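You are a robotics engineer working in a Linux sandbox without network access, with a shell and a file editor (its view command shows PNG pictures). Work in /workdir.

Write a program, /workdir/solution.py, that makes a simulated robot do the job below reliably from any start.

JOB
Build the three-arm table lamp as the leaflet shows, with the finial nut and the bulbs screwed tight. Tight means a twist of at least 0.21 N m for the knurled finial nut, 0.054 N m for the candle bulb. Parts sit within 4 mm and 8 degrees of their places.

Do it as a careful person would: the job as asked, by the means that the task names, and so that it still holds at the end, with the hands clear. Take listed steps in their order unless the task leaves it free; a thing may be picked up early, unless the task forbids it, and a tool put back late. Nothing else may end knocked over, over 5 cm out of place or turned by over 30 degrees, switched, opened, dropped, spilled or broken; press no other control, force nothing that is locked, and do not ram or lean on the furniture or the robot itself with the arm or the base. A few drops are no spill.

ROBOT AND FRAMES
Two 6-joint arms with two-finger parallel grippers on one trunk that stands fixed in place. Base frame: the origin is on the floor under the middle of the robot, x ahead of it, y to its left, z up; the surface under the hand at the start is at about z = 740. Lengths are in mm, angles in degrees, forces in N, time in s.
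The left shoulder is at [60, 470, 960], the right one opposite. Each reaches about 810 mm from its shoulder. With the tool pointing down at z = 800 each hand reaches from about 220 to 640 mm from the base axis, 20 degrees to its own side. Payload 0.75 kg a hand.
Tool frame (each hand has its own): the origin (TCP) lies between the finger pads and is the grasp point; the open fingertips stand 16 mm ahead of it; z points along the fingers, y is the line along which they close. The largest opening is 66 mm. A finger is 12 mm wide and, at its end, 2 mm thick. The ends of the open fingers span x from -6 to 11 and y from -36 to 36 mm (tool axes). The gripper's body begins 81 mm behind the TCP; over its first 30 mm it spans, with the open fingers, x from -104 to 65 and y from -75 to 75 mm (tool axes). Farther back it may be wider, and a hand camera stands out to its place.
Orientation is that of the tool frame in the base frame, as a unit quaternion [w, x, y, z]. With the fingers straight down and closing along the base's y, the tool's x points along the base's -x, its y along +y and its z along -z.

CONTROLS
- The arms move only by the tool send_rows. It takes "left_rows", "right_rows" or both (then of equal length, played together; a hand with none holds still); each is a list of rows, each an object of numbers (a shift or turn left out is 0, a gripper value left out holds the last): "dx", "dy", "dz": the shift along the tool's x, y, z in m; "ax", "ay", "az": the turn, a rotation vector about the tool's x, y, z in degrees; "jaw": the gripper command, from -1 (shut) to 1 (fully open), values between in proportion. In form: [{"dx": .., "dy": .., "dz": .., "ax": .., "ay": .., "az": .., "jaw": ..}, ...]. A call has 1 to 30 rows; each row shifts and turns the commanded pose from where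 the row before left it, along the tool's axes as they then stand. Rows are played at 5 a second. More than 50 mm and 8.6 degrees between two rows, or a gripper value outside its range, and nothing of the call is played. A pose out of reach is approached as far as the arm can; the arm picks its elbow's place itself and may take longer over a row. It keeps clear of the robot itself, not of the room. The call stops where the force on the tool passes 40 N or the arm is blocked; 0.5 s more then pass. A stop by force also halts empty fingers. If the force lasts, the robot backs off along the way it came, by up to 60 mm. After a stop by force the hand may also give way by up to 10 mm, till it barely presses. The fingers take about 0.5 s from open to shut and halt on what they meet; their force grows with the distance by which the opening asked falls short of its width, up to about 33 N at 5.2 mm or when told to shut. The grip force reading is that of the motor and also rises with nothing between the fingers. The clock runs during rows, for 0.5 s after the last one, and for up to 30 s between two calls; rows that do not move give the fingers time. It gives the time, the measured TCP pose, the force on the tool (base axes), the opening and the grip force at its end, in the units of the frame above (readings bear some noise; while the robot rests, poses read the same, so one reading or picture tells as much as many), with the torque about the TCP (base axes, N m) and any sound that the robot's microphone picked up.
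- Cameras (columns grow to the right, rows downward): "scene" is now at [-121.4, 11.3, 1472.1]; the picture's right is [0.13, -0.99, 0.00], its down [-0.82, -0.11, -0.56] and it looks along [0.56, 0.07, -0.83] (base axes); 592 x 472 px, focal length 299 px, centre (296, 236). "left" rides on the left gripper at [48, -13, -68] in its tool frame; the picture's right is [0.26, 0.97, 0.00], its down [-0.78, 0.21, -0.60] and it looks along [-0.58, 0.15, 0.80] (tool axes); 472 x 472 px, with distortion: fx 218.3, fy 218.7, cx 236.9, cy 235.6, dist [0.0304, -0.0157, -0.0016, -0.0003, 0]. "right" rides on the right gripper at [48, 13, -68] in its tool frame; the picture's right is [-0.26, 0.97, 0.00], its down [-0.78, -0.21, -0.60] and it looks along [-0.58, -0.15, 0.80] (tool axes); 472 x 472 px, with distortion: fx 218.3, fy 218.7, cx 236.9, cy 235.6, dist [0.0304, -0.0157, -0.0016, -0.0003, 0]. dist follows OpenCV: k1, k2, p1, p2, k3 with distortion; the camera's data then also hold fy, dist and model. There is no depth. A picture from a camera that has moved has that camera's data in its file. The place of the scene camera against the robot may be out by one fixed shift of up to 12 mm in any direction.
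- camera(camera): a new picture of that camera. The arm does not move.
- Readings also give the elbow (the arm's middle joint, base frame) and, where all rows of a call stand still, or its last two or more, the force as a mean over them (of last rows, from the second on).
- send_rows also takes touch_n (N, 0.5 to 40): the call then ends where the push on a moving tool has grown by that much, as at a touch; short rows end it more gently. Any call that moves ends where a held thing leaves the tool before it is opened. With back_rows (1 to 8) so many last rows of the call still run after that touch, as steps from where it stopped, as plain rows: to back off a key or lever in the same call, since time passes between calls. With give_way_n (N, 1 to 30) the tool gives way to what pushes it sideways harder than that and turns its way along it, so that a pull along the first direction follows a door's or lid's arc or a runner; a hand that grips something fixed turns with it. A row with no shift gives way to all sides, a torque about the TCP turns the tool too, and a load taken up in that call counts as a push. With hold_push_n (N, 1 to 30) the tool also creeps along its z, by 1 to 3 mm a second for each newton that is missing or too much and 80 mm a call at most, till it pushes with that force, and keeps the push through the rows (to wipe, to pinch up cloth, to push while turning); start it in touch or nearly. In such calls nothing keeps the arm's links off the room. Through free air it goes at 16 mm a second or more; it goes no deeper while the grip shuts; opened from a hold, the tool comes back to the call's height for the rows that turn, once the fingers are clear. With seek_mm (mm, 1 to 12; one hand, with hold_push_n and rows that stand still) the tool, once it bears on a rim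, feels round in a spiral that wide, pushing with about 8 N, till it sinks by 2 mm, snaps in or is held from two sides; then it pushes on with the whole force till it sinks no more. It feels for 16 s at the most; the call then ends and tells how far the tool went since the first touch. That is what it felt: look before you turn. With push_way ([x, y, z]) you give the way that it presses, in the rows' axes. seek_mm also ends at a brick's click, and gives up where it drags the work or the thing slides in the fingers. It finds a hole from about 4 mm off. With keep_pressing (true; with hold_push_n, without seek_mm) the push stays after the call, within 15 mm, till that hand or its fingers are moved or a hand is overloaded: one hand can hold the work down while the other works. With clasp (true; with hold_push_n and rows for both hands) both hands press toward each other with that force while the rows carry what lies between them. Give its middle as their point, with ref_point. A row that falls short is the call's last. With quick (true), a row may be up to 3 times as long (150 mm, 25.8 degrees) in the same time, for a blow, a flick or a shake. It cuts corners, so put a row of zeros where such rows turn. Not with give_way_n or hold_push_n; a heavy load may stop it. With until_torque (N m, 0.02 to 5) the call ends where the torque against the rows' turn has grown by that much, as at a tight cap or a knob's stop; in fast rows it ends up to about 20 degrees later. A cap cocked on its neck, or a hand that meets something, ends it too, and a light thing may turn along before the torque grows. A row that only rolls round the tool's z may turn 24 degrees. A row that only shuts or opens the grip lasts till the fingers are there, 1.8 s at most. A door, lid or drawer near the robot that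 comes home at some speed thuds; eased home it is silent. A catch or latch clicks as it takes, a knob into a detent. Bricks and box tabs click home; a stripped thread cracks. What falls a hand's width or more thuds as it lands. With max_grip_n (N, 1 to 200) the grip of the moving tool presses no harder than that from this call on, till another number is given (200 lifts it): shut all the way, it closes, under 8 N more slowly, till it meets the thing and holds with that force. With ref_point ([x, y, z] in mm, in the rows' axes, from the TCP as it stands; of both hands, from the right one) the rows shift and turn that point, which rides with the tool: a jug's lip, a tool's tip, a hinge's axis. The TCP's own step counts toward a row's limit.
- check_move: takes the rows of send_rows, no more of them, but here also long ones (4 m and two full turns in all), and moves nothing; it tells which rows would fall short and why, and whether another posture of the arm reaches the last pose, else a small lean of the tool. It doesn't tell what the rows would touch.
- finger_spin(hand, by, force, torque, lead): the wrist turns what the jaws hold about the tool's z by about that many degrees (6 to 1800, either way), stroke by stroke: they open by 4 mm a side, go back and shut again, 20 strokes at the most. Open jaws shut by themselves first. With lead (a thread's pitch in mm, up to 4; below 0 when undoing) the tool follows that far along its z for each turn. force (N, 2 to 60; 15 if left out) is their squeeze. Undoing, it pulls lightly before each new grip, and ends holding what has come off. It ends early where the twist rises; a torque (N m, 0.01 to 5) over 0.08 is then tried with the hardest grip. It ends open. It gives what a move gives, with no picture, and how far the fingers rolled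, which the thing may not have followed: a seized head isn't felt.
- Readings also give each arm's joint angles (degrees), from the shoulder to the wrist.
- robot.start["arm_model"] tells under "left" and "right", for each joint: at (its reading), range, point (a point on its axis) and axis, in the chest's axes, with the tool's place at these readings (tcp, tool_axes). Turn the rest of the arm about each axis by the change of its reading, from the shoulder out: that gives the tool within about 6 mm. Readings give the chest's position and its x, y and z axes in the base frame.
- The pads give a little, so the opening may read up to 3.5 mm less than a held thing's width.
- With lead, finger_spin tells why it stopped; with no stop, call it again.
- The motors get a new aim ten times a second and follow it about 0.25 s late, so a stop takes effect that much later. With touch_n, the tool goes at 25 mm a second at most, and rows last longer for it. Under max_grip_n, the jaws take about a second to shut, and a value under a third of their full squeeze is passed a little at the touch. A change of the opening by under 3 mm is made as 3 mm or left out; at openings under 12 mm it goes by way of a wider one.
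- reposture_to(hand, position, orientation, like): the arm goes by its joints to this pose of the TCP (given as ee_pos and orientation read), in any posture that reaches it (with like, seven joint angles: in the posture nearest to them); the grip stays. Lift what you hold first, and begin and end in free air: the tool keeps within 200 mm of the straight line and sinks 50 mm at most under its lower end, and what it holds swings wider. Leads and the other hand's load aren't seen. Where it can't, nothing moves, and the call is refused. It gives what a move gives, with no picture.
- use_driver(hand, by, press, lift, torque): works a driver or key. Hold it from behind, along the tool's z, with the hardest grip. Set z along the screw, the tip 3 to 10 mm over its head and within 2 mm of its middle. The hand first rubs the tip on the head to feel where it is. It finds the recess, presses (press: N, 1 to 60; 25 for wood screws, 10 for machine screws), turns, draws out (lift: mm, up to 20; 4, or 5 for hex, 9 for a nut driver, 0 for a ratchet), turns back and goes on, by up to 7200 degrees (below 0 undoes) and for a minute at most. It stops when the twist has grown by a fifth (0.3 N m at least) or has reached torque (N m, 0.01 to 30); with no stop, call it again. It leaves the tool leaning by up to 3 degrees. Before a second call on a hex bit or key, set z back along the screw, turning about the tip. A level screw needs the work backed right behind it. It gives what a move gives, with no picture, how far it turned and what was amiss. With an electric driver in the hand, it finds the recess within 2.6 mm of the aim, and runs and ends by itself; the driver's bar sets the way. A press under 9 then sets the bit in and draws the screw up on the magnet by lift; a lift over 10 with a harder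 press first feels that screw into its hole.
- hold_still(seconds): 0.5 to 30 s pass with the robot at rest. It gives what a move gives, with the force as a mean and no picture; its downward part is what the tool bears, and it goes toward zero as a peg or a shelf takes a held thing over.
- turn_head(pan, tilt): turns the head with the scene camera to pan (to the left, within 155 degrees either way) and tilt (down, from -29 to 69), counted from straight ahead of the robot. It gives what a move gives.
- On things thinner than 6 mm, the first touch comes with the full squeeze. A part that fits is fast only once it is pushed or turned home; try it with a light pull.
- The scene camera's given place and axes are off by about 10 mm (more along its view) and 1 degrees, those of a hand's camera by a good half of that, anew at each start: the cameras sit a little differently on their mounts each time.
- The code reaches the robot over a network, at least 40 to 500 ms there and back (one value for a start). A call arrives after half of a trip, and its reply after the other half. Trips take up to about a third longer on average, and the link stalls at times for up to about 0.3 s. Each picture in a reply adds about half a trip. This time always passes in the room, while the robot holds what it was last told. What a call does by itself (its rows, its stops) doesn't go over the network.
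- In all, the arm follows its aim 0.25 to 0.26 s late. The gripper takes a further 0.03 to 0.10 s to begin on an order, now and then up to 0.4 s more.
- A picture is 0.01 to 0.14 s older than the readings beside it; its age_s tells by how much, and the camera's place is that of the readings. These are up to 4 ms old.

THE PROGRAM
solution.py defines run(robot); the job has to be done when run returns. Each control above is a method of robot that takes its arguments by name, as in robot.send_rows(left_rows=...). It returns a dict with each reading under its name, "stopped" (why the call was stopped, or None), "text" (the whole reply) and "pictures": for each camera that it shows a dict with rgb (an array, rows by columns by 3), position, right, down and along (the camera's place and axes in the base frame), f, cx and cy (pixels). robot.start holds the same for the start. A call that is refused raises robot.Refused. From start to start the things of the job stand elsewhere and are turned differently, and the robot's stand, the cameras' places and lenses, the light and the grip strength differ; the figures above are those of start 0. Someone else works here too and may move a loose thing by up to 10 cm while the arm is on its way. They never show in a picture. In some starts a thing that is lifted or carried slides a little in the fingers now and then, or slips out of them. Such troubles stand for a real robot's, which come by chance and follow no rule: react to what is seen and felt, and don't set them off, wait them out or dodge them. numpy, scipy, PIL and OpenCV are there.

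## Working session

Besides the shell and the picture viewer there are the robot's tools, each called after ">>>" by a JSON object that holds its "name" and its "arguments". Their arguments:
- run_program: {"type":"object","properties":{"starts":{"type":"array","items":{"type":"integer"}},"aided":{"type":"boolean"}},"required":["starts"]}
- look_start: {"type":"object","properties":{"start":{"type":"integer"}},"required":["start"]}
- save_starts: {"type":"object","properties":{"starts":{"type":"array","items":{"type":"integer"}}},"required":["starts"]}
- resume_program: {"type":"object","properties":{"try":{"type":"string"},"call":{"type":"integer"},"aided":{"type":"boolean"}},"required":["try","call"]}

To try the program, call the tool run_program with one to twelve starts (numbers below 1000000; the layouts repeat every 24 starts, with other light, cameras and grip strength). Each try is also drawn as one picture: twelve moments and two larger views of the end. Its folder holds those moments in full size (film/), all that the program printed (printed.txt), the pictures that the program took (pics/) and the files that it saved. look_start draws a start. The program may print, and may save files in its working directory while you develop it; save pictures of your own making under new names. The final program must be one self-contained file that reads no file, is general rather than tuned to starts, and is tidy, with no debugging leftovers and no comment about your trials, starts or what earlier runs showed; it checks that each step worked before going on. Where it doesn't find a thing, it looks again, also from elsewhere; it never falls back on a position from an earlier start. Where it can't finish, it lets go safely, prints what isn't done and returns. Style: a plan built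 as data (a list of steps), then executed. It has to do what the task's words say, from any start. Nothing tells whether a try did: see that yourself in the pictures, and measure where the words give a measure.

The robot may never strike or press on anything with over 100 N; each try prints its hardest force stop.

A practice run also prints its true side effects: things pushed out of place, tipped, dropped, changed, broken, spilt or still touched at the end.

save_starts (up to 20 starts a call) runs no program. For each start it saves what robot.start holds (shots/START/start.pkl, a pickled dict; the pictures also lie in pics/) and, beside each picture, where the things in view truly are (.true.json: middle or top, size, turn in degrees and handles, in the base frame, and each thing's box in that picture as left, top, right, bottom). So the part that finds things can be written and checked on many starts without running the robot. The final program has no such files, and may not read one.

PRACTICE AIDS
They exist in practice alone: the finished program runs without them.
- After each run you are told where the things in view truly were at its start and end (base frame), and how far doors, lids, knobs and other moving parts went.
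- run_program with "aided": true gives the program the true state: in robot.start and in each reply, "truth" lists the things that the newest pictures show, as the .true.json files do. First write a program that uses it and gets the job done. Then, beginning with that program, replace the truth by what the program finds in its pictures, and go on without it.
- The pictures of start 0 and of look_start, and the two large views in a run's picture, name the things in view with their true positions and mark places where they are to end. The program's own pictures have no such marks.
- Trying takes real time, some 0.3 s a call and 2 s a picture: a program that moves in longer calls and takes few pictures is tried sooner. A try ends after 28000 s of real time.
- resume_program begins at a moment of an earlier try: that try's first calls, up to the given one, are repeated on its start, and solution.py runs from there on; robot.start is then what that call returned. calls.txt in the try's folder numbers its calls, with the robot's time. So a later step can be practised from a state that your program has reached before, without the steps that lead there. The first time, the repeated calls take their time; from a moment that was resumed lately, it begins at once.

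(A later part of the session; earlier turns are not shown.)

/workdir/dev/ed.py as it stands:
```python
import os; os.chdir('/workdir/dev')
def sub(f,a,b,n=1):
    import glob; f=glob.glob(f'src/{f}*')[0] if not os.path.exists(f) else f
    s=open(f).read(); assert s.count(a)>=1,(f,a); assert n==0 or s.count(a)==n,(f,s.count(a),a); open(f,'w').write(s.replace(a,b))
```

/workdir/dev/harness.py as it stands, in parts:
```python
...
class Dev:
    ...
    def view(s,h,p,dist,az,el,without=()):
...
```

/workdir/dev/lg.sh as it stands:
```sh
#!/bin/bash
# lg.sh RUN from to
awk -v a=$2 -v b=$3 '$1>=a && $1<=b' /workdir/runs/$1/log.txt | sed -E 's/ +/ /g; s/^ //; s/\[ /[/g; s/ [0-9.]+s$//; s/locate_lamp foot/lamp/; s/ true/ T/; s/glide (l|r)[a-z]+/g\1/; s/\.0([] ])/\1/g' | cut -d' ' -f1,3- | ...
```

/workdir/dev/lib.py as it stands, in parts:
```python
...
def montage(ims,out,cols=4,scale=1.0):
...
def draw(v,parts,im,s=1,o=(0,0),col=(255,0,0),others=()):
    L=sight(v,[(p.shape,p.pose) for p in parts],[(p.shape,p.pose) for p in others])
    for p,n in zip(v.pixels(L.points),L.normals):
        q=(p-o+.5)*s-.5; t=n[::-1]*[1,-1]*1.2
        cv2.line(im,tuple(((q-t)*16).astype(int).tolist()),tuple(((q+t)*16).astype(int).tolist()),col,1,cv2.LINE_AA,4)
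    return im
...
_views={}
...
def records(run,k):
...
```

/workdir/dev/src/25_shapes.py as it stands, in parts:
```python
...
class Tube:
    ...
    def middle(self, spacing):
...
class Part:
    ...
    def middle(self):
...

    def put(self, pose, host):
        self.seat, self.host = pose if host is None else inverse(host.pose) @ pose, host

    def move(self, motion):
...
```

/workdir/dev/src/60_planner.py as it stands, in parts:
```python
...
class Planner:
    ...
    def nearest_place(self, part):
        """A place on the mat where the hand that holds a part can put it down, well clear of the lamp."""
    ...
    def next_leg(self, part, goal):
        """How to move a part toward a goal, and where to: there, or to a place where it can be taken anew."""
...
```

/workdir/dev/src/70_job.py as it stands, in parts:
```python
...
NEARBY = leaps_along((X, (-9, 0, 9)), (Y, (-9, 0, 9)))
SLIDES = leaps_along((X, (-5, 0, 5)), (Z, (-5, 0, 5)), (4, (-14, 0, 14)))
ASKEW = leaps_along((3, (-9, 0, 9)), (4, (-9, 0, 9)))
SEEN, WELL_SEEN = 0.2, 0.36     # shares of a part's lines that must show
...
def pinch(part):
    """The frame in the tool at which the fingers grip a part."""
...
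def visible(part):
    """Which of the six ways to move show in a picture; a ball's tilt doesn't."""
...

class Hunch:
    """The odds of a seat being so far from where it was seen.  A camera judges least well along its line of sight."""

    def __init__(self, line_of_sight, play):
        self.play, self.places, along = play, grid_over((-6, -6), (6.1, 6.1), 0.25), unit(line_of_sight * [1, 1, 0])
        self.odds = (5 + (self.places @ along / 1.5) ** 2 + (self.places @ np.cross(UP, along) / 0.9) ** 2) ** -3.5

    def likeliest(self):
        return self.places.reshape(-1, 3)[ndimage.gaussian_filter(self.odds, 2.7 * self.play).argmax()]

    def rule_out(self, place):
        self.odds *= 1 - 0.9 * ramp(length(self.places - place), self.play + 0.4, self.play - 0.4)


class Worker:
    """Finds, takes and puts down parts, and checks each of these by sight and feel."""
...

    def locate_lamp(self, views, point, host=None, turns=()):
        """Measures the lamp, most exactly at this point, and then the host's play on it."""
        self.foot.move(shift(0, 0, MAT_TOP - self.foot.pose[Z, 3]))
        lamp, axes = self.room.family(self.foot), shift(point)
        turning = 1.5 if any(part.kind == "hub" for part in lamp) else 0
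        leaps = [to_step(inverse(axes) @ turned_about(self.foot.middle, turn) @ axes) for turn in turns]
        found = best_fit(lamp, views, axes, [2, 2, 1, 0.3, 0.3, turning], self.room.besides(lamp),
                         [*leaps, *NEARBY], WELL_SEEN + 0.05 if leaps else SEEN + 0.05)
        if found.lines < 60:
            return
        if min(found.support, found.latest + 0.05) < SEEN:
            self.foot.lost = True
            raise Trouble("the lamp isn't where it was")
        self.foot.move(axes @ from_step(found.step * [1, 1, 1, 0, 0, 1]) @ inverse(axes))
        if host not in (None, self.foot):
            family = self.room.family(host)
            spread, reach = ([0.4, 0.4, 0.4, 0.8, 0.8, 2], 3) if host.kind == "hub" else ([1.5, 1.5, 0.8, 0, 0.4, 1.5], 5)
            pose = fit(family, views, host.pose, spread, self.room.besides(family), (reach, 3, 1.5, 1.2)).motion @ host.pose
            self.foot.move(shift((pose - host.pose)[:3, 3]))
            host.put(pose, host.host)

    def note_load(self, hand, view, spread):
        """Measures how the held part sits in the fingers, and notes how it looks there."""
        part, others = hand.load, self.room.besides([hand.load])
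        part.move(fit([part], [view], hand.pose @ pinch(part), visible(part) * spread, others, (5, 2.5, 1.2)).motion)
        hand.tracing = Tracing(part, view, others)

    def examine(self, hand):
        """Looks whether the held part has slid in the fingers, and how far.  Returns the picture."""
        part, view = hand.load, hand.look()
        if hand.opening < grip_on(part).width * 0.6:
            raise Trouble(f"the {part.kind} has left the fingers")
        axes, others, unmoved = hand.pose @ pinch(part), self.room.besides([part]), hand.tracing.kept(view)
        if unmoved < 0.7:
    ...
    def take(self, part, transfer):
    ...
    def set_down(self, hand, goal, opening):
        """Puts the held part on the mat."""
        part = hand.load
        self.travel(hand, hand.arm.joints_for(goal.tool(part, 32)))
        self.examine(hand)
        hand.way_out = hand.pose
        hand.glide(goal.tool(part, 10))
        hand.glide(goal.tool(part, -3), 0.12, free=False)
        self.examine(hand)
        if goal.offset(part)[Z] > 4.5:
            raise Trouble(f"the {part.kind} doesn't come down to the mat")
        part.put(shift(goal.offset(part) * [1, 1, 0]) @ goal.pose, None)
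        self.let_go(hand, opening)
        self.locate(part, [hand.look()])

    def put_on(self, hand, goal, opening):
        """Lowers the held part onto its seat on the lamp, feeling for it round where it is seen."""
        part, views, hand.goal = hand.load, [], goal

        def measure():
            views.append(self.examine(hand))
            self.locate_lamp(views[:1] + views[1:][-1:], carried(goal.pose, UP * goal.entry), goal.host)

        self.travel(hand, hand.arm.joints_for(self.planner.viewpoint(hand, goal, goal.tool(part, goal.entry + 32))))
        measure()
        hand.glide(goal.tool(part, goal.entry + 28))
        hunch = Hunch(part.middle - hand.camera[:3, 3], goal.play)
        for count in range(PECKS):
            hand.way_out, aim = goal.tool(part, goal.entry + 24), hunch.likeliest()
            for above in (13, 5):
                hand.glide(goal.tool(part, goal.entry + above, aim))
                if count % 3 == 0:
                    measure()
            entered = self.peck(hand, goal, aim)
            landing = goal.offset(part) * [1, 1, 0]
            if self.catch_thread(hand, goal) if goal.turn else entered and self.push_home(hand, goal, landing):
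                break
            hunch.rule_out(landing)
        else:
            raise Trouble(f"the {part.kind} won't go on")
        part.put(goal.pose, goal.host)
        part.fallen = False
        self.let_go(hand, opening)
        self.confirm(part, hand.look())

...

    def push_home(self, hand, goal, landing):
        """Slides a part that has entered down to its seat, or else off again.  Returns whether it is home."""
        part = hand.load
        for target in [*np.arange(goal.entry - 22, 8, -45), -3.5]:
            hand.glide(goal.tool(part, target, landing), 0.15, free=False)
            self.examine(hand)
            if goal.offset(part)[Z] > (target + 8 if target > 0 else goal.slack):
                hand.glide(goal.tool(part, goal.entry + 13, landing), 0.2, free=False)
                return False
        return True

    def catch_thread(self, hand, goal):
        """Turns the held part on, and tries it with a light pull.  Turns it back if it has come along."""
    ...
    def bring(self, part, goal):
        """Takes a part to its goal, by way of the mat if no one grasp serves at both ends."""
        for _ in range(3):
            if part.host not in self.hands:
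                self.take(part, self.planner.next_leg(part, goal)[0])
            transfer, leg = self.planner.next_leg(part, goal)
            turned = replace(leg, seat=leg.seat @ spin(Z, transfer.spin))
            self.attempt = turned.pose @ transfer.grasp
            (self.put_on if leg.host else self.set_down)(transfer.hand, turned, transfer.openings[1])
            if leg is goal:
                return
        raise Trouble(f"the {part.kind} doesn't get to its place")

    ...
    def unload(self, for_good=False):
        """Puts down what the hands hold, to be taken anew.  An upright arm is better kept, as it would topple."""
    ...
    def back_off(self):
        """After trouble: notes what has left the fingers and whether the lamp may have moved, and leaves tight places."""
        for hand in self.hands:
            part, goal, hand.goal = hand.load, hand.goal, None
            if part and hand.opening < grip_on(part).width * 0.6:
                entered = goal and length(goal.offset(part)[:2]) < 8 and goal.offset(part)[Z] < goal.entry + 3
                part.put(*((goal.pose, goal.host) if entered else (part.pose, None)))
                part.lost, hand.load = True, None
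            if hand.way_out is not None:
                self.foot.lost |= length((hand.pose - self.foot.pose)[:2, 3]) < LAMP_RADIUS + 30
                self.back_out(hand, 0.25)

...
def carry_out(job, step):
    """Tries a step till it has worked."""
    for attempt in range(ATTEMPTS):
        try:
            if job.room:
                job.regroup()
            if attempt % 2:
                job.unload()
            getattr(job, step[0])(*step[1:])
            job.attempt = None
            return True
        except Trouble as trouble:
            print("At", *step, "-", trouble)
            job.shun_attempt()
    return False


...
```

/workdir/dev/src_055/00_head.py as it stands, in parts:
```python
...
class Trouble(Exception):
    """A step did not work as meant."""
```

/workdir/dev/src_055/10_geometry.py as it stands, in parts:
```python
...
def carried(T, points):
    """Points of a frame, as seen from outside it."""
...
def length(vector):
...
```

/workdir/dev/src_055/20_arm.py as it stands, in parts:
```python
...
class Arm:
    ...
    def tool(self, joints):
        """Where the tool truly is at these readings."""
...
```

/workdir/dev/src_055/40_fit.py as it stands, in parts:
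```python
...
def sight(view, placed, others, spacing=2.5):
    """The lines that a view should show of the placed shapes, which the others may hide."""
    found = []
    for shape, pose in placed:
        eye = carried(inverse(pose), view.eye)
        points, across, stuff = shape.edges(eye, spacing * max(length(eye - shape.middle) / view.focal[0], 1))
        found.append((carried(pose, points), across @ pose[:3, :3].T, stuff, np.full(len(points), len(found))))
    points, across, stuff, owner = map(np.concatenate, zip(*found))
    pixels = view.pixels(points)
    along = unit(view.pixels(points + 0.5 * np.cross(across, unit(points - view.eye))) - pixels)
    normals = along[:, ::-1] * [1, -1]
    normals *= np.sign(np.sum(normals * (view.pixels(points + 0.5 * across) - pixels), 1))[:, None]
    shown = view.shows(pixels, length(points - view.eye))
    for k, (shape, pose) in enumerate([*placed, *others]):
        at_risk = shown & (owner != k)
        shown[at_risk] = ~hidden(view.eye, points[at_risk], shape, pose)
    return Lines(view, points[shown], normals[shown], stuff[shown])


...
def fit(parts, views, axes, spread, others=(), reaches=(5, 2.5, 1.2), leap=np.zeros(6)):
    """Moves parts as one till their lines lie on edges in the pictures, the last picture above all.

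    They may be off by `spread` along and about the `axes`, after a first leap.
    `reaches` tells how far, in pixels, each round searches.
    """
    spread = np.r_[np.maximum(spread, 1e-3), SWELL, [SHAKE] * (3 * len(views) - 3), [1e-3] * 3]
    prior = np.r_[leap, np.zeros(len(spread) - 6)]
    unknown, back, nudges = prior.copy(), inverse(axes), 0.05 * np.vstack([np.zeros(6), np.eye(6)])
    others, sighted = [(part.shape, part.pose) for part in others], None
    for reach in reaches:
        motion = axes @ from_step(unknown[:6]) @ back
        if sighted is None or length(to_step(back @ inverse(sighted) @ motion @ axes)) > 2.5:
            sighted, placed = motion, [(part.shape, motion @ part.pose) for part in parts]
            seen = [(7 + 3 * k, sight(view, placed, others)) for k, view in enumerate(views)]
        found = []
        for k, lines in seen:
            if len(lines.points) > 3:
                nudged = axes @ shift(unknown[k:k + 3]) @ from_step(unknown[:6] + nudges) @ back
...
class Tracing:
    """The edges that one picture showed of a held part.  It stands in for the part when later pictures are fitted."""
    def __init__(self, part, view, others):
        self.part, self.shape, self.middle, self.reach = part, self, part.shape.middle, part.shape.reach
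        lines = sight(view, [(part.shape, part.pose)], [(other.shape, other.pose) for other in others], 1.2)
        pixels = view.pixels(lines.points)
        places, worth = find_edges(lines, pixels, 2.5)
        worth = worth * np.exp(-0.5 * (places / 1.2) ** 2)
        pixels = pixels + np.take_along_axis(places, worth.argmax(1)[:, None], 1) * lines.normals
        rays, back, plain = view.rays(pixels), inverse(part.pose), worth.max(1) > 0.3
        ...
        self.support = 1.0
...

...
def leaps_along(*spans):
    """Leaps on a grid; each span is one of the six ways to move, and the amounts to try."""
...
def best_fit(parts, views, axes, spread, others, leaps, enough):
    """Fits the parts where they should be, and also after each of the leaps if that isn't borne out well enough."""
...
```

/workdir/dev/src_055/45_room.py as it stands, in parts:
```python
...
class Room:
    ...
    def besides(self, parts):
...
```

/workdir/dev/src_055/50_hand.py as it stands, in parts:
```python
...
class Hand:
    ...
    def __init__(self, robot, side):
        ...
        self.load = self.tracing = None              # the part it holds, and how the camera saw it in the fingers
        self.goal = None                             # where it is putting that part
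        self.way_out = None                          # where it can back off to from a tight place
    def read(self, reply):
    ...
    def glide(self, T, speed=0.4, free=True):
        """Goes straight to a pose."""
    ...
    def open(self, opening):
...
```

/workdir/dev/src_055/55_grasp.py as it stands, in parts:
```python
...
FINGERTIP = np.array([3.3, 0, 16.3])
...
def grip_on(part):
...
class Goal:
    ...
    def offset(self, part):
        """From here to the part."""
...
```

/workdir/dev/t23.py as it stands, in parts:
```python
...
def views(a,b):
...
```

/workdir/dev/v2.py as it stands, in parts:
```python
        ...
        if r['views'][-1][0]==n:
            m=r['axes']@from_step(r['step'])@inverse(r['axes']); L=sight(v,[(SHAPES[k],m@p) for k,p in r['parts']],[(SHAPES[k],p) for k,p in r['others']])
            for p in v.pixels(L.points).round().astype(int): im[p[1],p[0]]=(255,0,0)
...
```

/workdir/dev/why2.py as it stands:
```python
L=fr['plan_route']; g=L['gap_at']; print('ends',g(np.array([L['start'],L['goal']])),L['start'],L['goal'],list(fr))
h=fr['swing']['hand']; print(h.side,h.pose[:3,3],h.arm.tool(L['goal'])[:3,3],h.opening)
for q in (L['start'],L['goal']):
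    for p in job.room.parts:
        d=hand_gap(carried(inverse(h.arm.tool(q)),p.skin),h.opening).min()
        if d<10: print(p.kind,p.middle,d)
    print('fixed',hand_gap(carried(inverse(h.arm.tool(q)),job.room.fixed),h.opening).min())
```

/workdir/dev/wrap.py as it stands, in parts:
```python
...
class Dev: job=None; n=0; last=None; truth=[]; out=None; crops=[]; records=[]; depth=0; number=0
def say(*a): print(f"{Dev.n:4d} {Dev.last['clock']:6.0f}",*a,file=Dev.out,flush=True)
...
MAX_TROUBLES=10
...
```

```bash
cd /workdir/dev; export OPENBLAS_NUM_THREADS=1; cp -r src src_056; cat > e8.py <<'E'
exec(open('ed.py').read())
sub('25','''    def put(self, pose, host):''','''    def pose_in(self, view):
        """Where it was when a picture was taken; it rides with the camera of the hand that holds it."""
        return view.tool @ self.seat if getattr(self.host, "arm", None) is view.arm else self.pose

    def put(self, pose, host):''')
sub('40','''    for k, (shape, pose) in enumerate([*placed, *others]):''','''    for k, (shape, pose) in enumerate([*placed, *[(other.shape, other.pose_in(view)) for other in others]]):''')
sub('40','''"""The lines that a view should show of the placed shapes, which the others may hide."""''','''"""The lines that a view should show of the placed shapes, which other parts may hide."""''')
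sub('40','''    others, sighted = [(part.shape, part.pose) for part in others], None
''','''    sighted = None
''')
sub('40','''[(other.shape, other.pose) for other in others], 1.2)''','''others, 1.2)''')
sub('50','''        self.goal = None  ''','''        self.puzzled = False                         # whether that picture didn't tell how the part sits
        self.goal = None  ''')
sub('70','''ASKEW = leaps''','''SLIPS = np.vstack([leaps_along((X, range(-16, 17, 8)), (Z, range(-8, 25, 8)), (4, range(-28, 29, 14))),
                   leaps_along((3, (-7, 0, 7)), (5, (-7, 0, 7)))])
ASKEW = leaps''')
sub('70','''        part, others = hand.load, self.room.besides([hand.load])
        part.move(fit([part], [view], hand.pose @ pinch(part), visible(part) * spread, others, (5, 2.5, 1.2)).motion)
        hand.tracing = Tracing(part, view, others)
''','''        part, others = hand.load, self.room.besides([hand.load])
        axes, shows = hand.pose @ pinch(part), visible(part)
        found = fit([part], [view], axes, shows * spread, others, (5, 2.5, 1.2))
        if found.support < SEEN + 0.1 and found.lines > 50:
            far = best_fit([part], [view], axes, shows * [2.5, 0.7, 2.5, 3, 5, 3], others, np.unique(shows * SLIPS, axis=0), 1)
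            found = far if far.support > found.support + 0.15 else found
        part.move(found.motion)
        hand.tracing = Tracing(part, view, others)
        hand.puzzled = found.support < SEEN - 0.07 and found.lines > 50 and part.kind != "arm"
''')
sub('70','''class Hunch:''','''def holds_badly(hand):
    """Whether the part in a hand has slid to the fingers' edge, or can't be made out between them."""
    return hand.load is not None and (hand.puzzled or hand.opening < grip_on(hand.load).width - 5)


class Hunch:''')
sub('70','''        if found.lines < 60:
            return
''','''        if found.lines < 60 and found.support < 0.5:
            return
''')
sub('70','''        if goal.offset(part)[Z] > 4.5:''','''        if goal.offset(part)[Z] > (25 if hand.puzzled else 4.5):''')
sub('70','''            views.append(self.examine(hand))
            self.locate_lamp(views[:1]''','''            views.append(self.examine(hand))
            if holds_badly(hand):
                raise Trouble(f"the {part.kind} sits badly in the fingers")
            self.locate_lamp(views[:1]''')
sub('70','''        for _ in range(3):
            if part.host not in self.hands:
                self.take(part, self.planner.next_leg(part, goal)[0])
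            transfer, leg = self.planner.next_leg(part, goal)
''','''        for _ in range(4):
            if part.host not in self.hands:
                self.take(part, self.planner.next_leg(part, goal)[0])
            anew = goal.host and holds_badly(part.host)
            transfer, leg = self.planner.next_leg(part, self.planner.nearest_place(part) if anew else goal)
''')
sub('70','''                entered = goal and length(goal.offset(part)[:2]) < 8 and goal.offset(part)[Z] < goal.entry + 3
                part.put(*((goal.pose, goal.host) if entered else (part.pose, None)))
''','''                over_seat = goal and length(goal.offset(part)[:2]) < 25
                part.put(*((goal.pose, goal.host) if over_seat else (part.pose, None)))
''')
sub('70','''                job.unload()
''','''                job.unload(for_good=attempt > 3)
''')
E
python3 e8.py; sed -i 's/,\[(p.shape,p.pose) for p in others\])/,others)/' wrap.py lib.py; sed -i "s/\[(SHAPES\[k\],p) for k,p in r\['others'\]\]/[Part(k,p) for k,p in r['others']]/" v2.py; grep -n "sight(" wrap.py lib.py v2.py src/* | cut -c1-170
cat > t27.py <<'E'
from lib import *
import lib
class H:
    def __init__(s,v): s.arm=v.arm; s.pose=v.tool
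rows=[]
for run in ['056_start38','056_start39','056_start33','056_start42']:
  for k in range(1,28):
    try: R=records(run,k)
    except FileNotFoundError: continue
    for r in R:
        if r['who']=='locate_lamp' and r['parts'][0][0]=='foot' and r['V'] and len(r['V'])==2:
            v=r['V'][-1]; O=r['O']; tip=carried(v.tool,FINGERTIP)
            held=[p for p in O if length(p.skin-tip).min()<32 and p.middle[2]>830]
            if not held: continue
            p=min(held,key=lambda p:length(p.skin-tip).min()); p.put(p.pose,H(v))
            f=best_fit(r['before'],r['V'],r['axes'],r['spread'],O,NEARBY,.25)
            rows.append((run[4:],r['n'],p.kind,r['support'],f.support,f.latest,f.lines,r['step'],f.step))
            if abs(f.step-r['step']).max()>1.2 or f.support<.3: print(*rows[-1][:3],f"{r['support']:.2f} -> {f.support:.2f}/{f.latest:.2f} n{f.lines}",r['step'].round(1),f.step.round(1),flush=True)
    lib._views.clear()
print(len(rows),np.percentile([x[3] for x in rows],[0,5,50]),np.percentile([x[4] for x in rows],[0,5,50]))
E
python3 t27.py
```

```text
wrap.py:28:    L=sight(v,[(p.shape,p.pose) for p in parts],others)
lib.py:35:    L=sight(v,[(p.shape,p.pose) for p in parts],others)
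v2.py:12:            m=r['axes']@from_step(r['step'])@inverse(r['axes']); L=sight(v,[(SHAPES[k],m@p) for k,p in r['parts']],[Part(k,p) for k,p in r['others']])
src/40_fit.py:24:def sight(view, placed, others, spacing=2.5):
src/40_fit.py:91:            seen = [(7 + 3 * k, sight(view, placed, others)) for k, view in enumerate(views)]
src/40_fit.py:125:        lines = sight(view, [(part.shape, part.pose)], others, 1.2)
start38 338 hub 0.12 -> 0.69/0.69 n81 [ 0.2 -1.6 -0.7 -0.2  0.1 -0. ] [ 0.  -0.  -0.1 -0.1  0.3  0. ]
start38 358 hub 0.10 -> 0.66/0.66 n67 [ 0.8 -2.6 -0.6 -0.2 -0.  -0. ] [ 0.8  0.1 -0.3 -0.1  0.2  0. ]
start39 1040 shade 0.39 -> 0.29/0.32 n1035 [ 0.3 -0.6 -4.7  0.2  0.4 -3.1] [ 0.6 -0.  -0.1 -0.1  0.4 -1.2]
start39 1116 shade 0.32 -> 0.38/0.44 n1039 [-2.6 -2.3 -1.6  0.4  0.4 -0.2] [-2.  -1.5 -3.   0.3  0.4 -0.2]
start39 1157 shade 0.31 -> 0.38/0.43 n1030 [-2.2 -2.6 -1.2  0.4  0.4 -0.1] [-1.8 -1.6 -2.7  0.3  0.4 -0.1]
start33 1031 shade 0.33 -> 0.35/0.45 n1147 [-0.1  4.8 -1.3 -0.  -0.   0. ] [ 1.6  3.   0.5 -0.3 -0.1  1. ]
177 [0.09 0.31 0.47] [0.29 0.39 0.49]
```

```bash
cd /workdir/dev; export OPENBLAS_NUM_THREADS=1; ./lg.sh 056_start39 1294 1303 | grep -E "lamp" | cut -c1-130; ./lg.sh 056_start39 1080 1260 | grep -E "lamp \[" | cut -c1-110; cat > t28.py <<'E'
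from lib import *
class H:
    def __init__(s,v): s.arm=v.arm; s.pose=v.tool
R=[r for r in records('056_start39',25) if r['n']==1040 and r['parts'][0][0]=='foot'][0]
v=R['V'][-1]; O=R['O']; tip=carried(v.tool,FINGERTIP); p=min(O,key=lambda p:length(p.skin-tip).min()); p.put(p.pose,H(v))
ims=[]
for V in (R['V'][:1],R['V'][1:]):
    for leap in (np.zeros(6),R['step']):
        f=fit(R['before'],V,R['axes'],[2,2,2,.3,.3,1.5],O,(7,4,2,1.2),leap); print(V[0].number,f.step,f.support,f.lines)
        im=cv2.resize(np.clip((V[0].rgb/255)**.8*255,0,255).astype(np.uint8),None,fx=1.6,fy=1.6,interpolation=cv2.INTER_CUBIC)
        ims.append(draw(V[0],[Part(q.kind,f.motion@q.pose) for q in R['before']],im,1.6,others=O))
montage(ims[2:],'a.png',cols=2)
E
python3 t28.py
```

```text
1296 lamp [0.8 -1.5 -1.5 0.5 -0.4 1.3] sup 0.53/0.53 n356 T [380 46 829] tilt 0 err [2.3 -5.9 -0.7]
1296 locate_lamp arm [-0.4 0.1 0.1 0 0 0.1] sup 0.52/0.52 n128 T [384 -18 883] tilt 0 relerr [-0.3 1.9 1.6]
1299 lamp [-0.6 -0.2 -1.2 0.6 -0.5 0] sup 0.38/0.46 n1311 T [380 46 829] tilt 0 err [1.8 -5.5 -0.3]
1299 locate_lamp arm [-0.3 0.1 0.5 -0 -0.1 -0.1] sup 0.48/0.63 n254 T [384 -18 883] tilt 0 relerr [-0.3 1.8 2.1]
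1301 lamp [0 -0.6 -1.3 0.6 -0.4 -0] sup 0.38/0.46 n1337 T [380 46 829] tilt 0 err [1.8 -5.7 -0.3]
1301 locate_lamp arm [-0.5 0.2 0.3 -0 0 -0.1] sup 0.50/0.61 n258 T [384 -18 883] tilt 0 relerr [-0.3 2 1.8]
1116 lamp [-2.6 -2.3 -1.6 0.4 0.4 -0.2] sup 0.32/0.43 n1233 T [380 46 829] tilt 0 err [6.4 -7.5 -0.9]
1118 lamp [-0.3 -1.6 -3.3 0.3 0.5 0.2] sup 0.33/0.46 n1234 T [380 46 829] tilt 0 err [7 -7.1 -2.9]
1157 lamp [-2.2 -2.6 -1.2 0.4 0.4 -0.1] sup 0.31/0.42 n1233 T [380 46 829] tilt 0 err [6.1 -8.1 -0.4]
1159 lamp [-1.2 -2 -2 0.4 0.4 -0.1] sup 0.34/0.48 n1246 T [380 46 829] tilt 0 err [6.4 -7.4 -1.3]
1190 lamp [-1.3 -1.7 -1.4 0.3 0.4 -0.2] sup 0.32/0.46 n1070 T [380 46 829] tilt 0 err [6.1 -7.6 -0.9]
1192 lamp [0.1 -0.5 -1.4 0.1 0.4 -0.8] sup 0.34/0.48 n1083 T [380 46 829] tilt 0 err [5.4 -6.4 -1.2]
1226 lamp [0.7 -0.9 -1.4 0.2 0.4 -0.3] sup 0.36/0.54 n1081 T [380 46 829] tilt 0 err [5 -6.1 -1]
1228 lamp [0.4 -0.2 -0.9 0.3 0.4 -0.3] sup 0.36/0.58 n1088 T [380 46 829] tilt 0 err [4.4 -5.7 -0.4]
1037 [ 0.37 -0.07 -0.54  0.53  0.2   0.17] 0.4194454674195532 599
1037 [-0.21 -1.13 -5.41  0.41  0.32 -3.19] 0.4136471970029503 561
1040 [ 0.18 -0.48 -3.95  0.02  0.23 -3.07] 0.5581638556390492 432
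1040 [ 0.26 -0.74 -5.17  0.43  0.4  -3.15] 0.5878819548347968 428
```

View /workdir/dev/a.png

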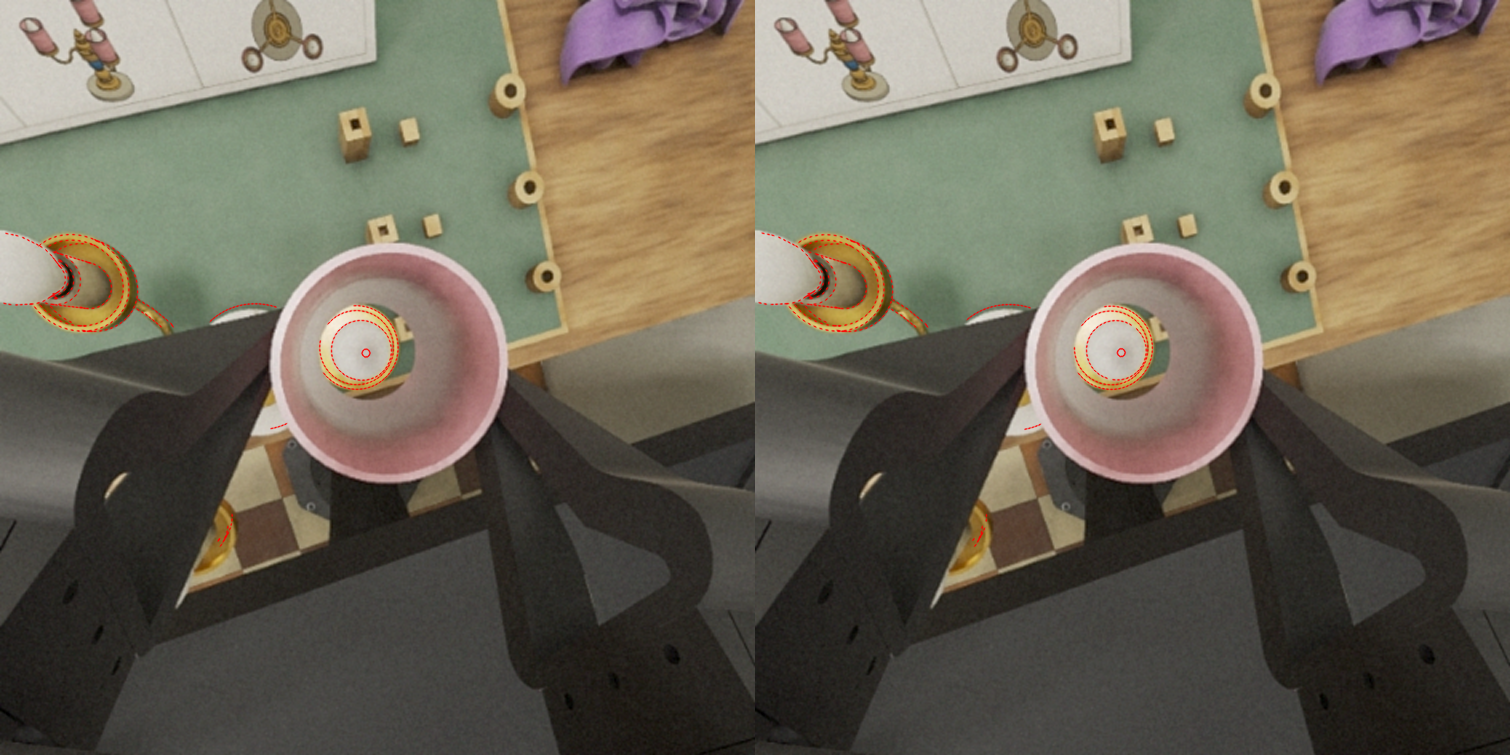

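```bash
cd /workdir/dev; export OPENBLAS_NUM_THREADS=1; cat > e9.py <<'E'
exec(open('ed.py').read())
sub('70','''            if self.catch_thread(hand, goal) if goal.turn else entered and self.push_home(hand, goal, landing):
''','''            slack = goal.slack + min(count, 3)      # the more often it stops short, the likelier the seat is misjudged
            if self.catch_thread(hand, goal) if goal.turn else entered and self.push_home(hand, goal, landing, slack):
''')
sub('70','def push_home(self, hand, goal, landing):','def push_home(self, hand, goal, landing, slack):')
sub('70','if target > 0 else goal.slack):','if target > 0 else slack):')
E
python3 e9.py; cat > exp/mishap2.py <<'E'

START=os.getcwd().split('_')[-1]; _push=Worker.push_home; Dev.mishaps=0
def push_home(self,hand,goal,landing,slack):
    part=hand.load
    if part.kind=='shade' and Dev.mishaps==0 and START in('start45','start48','start53') and Dev.number-1==26:
        Dev.mishaps+=1; say('FORCING an offset'); d=dict(start45=[5,0,0],start48=[0,5.5,0],start53=[-4,-4,0])[START]
        hand.glide(goal.tool(part,60,landing),.15,free=False); hand.glide(goal.tool(part,16,landing),.15,free=False)
        hand.glide(goal.tool(part,14,np.array(d,float)),.15,free=False); hand.glide(goal.tool(part,4,np.array(d,float)),.15,free=False)
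        return True
    return _push(self,hand,goal,landing,slack)
Worker.push_home=push_home; MAX_TROUBLES=14
E
python3 build.py dev exp/mishap2.py; timeout 500 python3 dry.py d.png 0 13 2>&1 | tail -8
```

```text
    ~~~~~~~~~~^^^^^^^^^^^^^^^^^^^^^^^^^^^^^^^^
  File "/workdir/dev/src/70_job.py", line 336, in bring
    anew = goal.host and holds_badly(part.host)
                         ~~~~~~~~~~~^^^^^^^^^^^
  File "/workdir/dev/src/70_job.py", line 32, in holds_badly
    return hand.load is not None and (hand.puzzled or hand.opening < grip_on(hand.load).width - 5)
                                      ^^^^^^^^^^^^
AttributeError: 'FakeHand' object has no attribute 'puzzled'
```

```bash
cd /workdir/dev; export OPENBLAS_NUM_THREADS=1; cat dry.py
```

```text
import lib,sys,time
from lib import *
PIC=dict(rgb=np.zeros((472,472,3),np.uint8),f=218.3,fy=218.7,cx=236.9,cy=235.6,dist=[0.0304,-0.0157,-0.0016,-0.0003,0])
verbose='-v' in sys.argv; LOG=[]
class FakeHand(Hand):
    def __init__(s,robot,side):
        s.side,s.arm=side,Arm(side); s.trim=np.zeros(6); s.lag=np.zeros(13); s.doubt=np.eye(13); s.goal=None; s.force=np.zeros(3); s.motors=SURVEY[-1].copy(); s.aim=s.motors.copy(); s.way=np.zeros(6); s.sag=np.zeros(6); s.opening=66; s.load=s.tracing=s.view=s.way_out=None; s.twist=0; s.clock=0; s.pics=0
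    def learn(s): pass
    def send(s,aims,opening=None,**k):
        s.motors=aims[-1].copy(); s.aim=s.motors.copy(); s.clock+=len(aims)*.2+.8
        if opening is not None: s.opening=opening if opening>0 else GRIPS[min(JOB.room.besides([JOB.foot]),key=lambda p:length(carried(p.pose,[0,0,GRIPS[p.kind].height])-carried(s.pose,FINGERTIP-UP*GRIPS[p.kind].depth))).kind].width
        s.twist=-.04-sum(.3 for p in JOB.room.family(JOB.foot) if p.kind in THREADS and not p.tight and p.seat[2,3]<THREADS[p.kind].home+.3)
    def look(s):
        s.pics+=1; s.clock+=.4; s.view=View(s.arm,PIC,s.joints,s.opening); return s.view
lib.Hand=FakeHand
lib.fit=lambda *a,**k:Fit(np.zeros(6),np.eye(4),.6,.6,300)
lib.best_fit=lib.fit
Worker.note_load=lambda *a:None
Worker.examine=lambda s,h:h.look()
ps=Planner.stroke
def pstroke(s,p):
    r=ps(s,p); LOG.append(f'stroke:{r[0].side[0]}{angle_between(r[1][:3,2],-UP):.0f}/{r[2]}'); return r
Planner.stroke=pstroke
nl=Planner.next_leg
def next_leg(s,part,goal):
    t=time.time(); tr,leg=nl(s,part,goal); held=part.host in s.hands
    if not held:
        lean=angle_between((part.pose@tr.grasp)[:3,2],-UP); LOG.append(f"{part.kind}{'' if leg.host else '>' if leg is goal else '~'}:{tr.hand.side[0]}{lean:.0f}/{tr.cost:.0f}"+(f'[{time.time()-t:.0f}s]' if time.time()-t>3 else ''))
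    if verbose: print(part.kind,'held' if held else 'loose',part.middle,'->',leg.pose[:3,3],tr.hand.side,round(tr.cost,1),tr.openings,round(time.time()-t,1))
    return tr,leg
Planner.next_leg=next_leg
Worker.catch_thread=lambda s,h,g:(h.twirl(h.load.pose[:3,3],g.turn,-1),True)[1]
Worker.peck=lambda s,h,g,a:(h.glide(g.tool(h.load,max(g.entry-5,0))),True)[1]
sv=Worker.shove
def shove(s,h,m,mo,sp): LOG.append(f'shove-{m.kind}{bearing(mo[-1][:3,0]):.0f}'); sv(s,h,m,mo,sp)
Worker.shove=shove
def layout(n):
    if os.path.exists(f'room_{n}.pkl'): return room_of(n)
    j=job_of(sorted(glob.glob(f'/workdir/runs/*_start{n}/state_1.pkl'))[-1].split('/')[-2],1); return j.room,[h.arm.__dict__ for h in j.hands]
ims=[]
for n in map(int,[a for a in sys.argv[2:] if a!='-v']):
    room,arms=layout(n); JOB=job=Job(None); t=time.process_time(); LOG.clear()
    for h,a in zip(job.hands,arms): h.arm.__dict__.update(a)
    job.room=room; job.planner=Planner(room,job.hands); job.foot=job.planner.foot; f0=job.foot.pose[:2,3]; im=None
    for step in PLAN[1:]:
        try: job.regroup(); getattr(job,step[0])(*step[1:])
        except Trouble as e:
            LOG.append(f'FAIL {step} {e}')
            import traceback; tb=e.__traceback__; fr={}
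            while tb: fr[tb.tb_frame.f_code.co_name]=tb.tb_frame.f_locals; tb=tb.tb_next
            if verbose: exec(open('why2.py' if 'plan_route' in fr else 'why.py').read())
            break
        if step==('face_arms',): im=topview(room,text=str(n))
    ims.append(im if im is not None else topview(room,text=f'{n} fail'))
    print(n,f0.round(),'->',job.site[:2] if job.site is not None else None,'cpu',round(time.process_time()-t),'sim',round(sum(h.clock for h in job.hands)),'pics',sum(h.pics for h in job.hands),' '.join(LOG),flush=True)
montage(ims,sys.argv[1],3)
```

```bash
cd /workdir/dev; export OPENBLAS_NUM_THREADS=1; sed -i 's/s.goal=None; s.force/s.goal=None; s.puzzled=False; s.force/' dry.py; timeout 500 python3 dry.py d.png 0 13 2>&1 | tail -8 | cut -c1-500; python3 build.py dev exp/mishap2.py
```

```text
0 [522. -43.] -> [ 386. -116.] cpu 36 sim 2018 pics 277 stem:r45/35 bead:r23/3 cover>:l15/10 shove-foot0 nut~:l38/11 nut>:r0/7 hub:l37/4 arm:r1/7 arm:r6/9 arm:r6/10 cover:l30/8 nut:r0/3 stroke:r0/280 pan:r37/28 pan:l45/37 pan:l15/3 sleeve:r30/5 sleeve:l45/22 sleeve:l23/3 bulb:r39/7 stroke:r0/280 bulb:r31/17 stroke:r0/280 bulb:r20/17 stroke:r0/280 shade:l59/39 shade:l52/13 shade:l21/3
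13 [461.  -9.] -> [338. -44.] cpu 28 sim 2056 pics 277 stem:l45/35 bead:r15/3 cover>:l0/7 shove-foot0 nut~:l15/6 nut>:r15/11 hub:l7/1 arm:r2/8 arm:r1/9 arm:r1/9 cover:l8/5 nut:r0/3 stroke:r0/280 pan:l38/6 pan:l7/1 pan:l0/0 sleeve:r23/3 sleeve:l15/2 sleeve:l23/4 bulb:r23/5 stroke:l0/280 bulb:r10/5 stroke:r0/280 bulb:r21/13 stroke:r0/280 shade:l37/5 shade:l21/3 shade:l15/2
```

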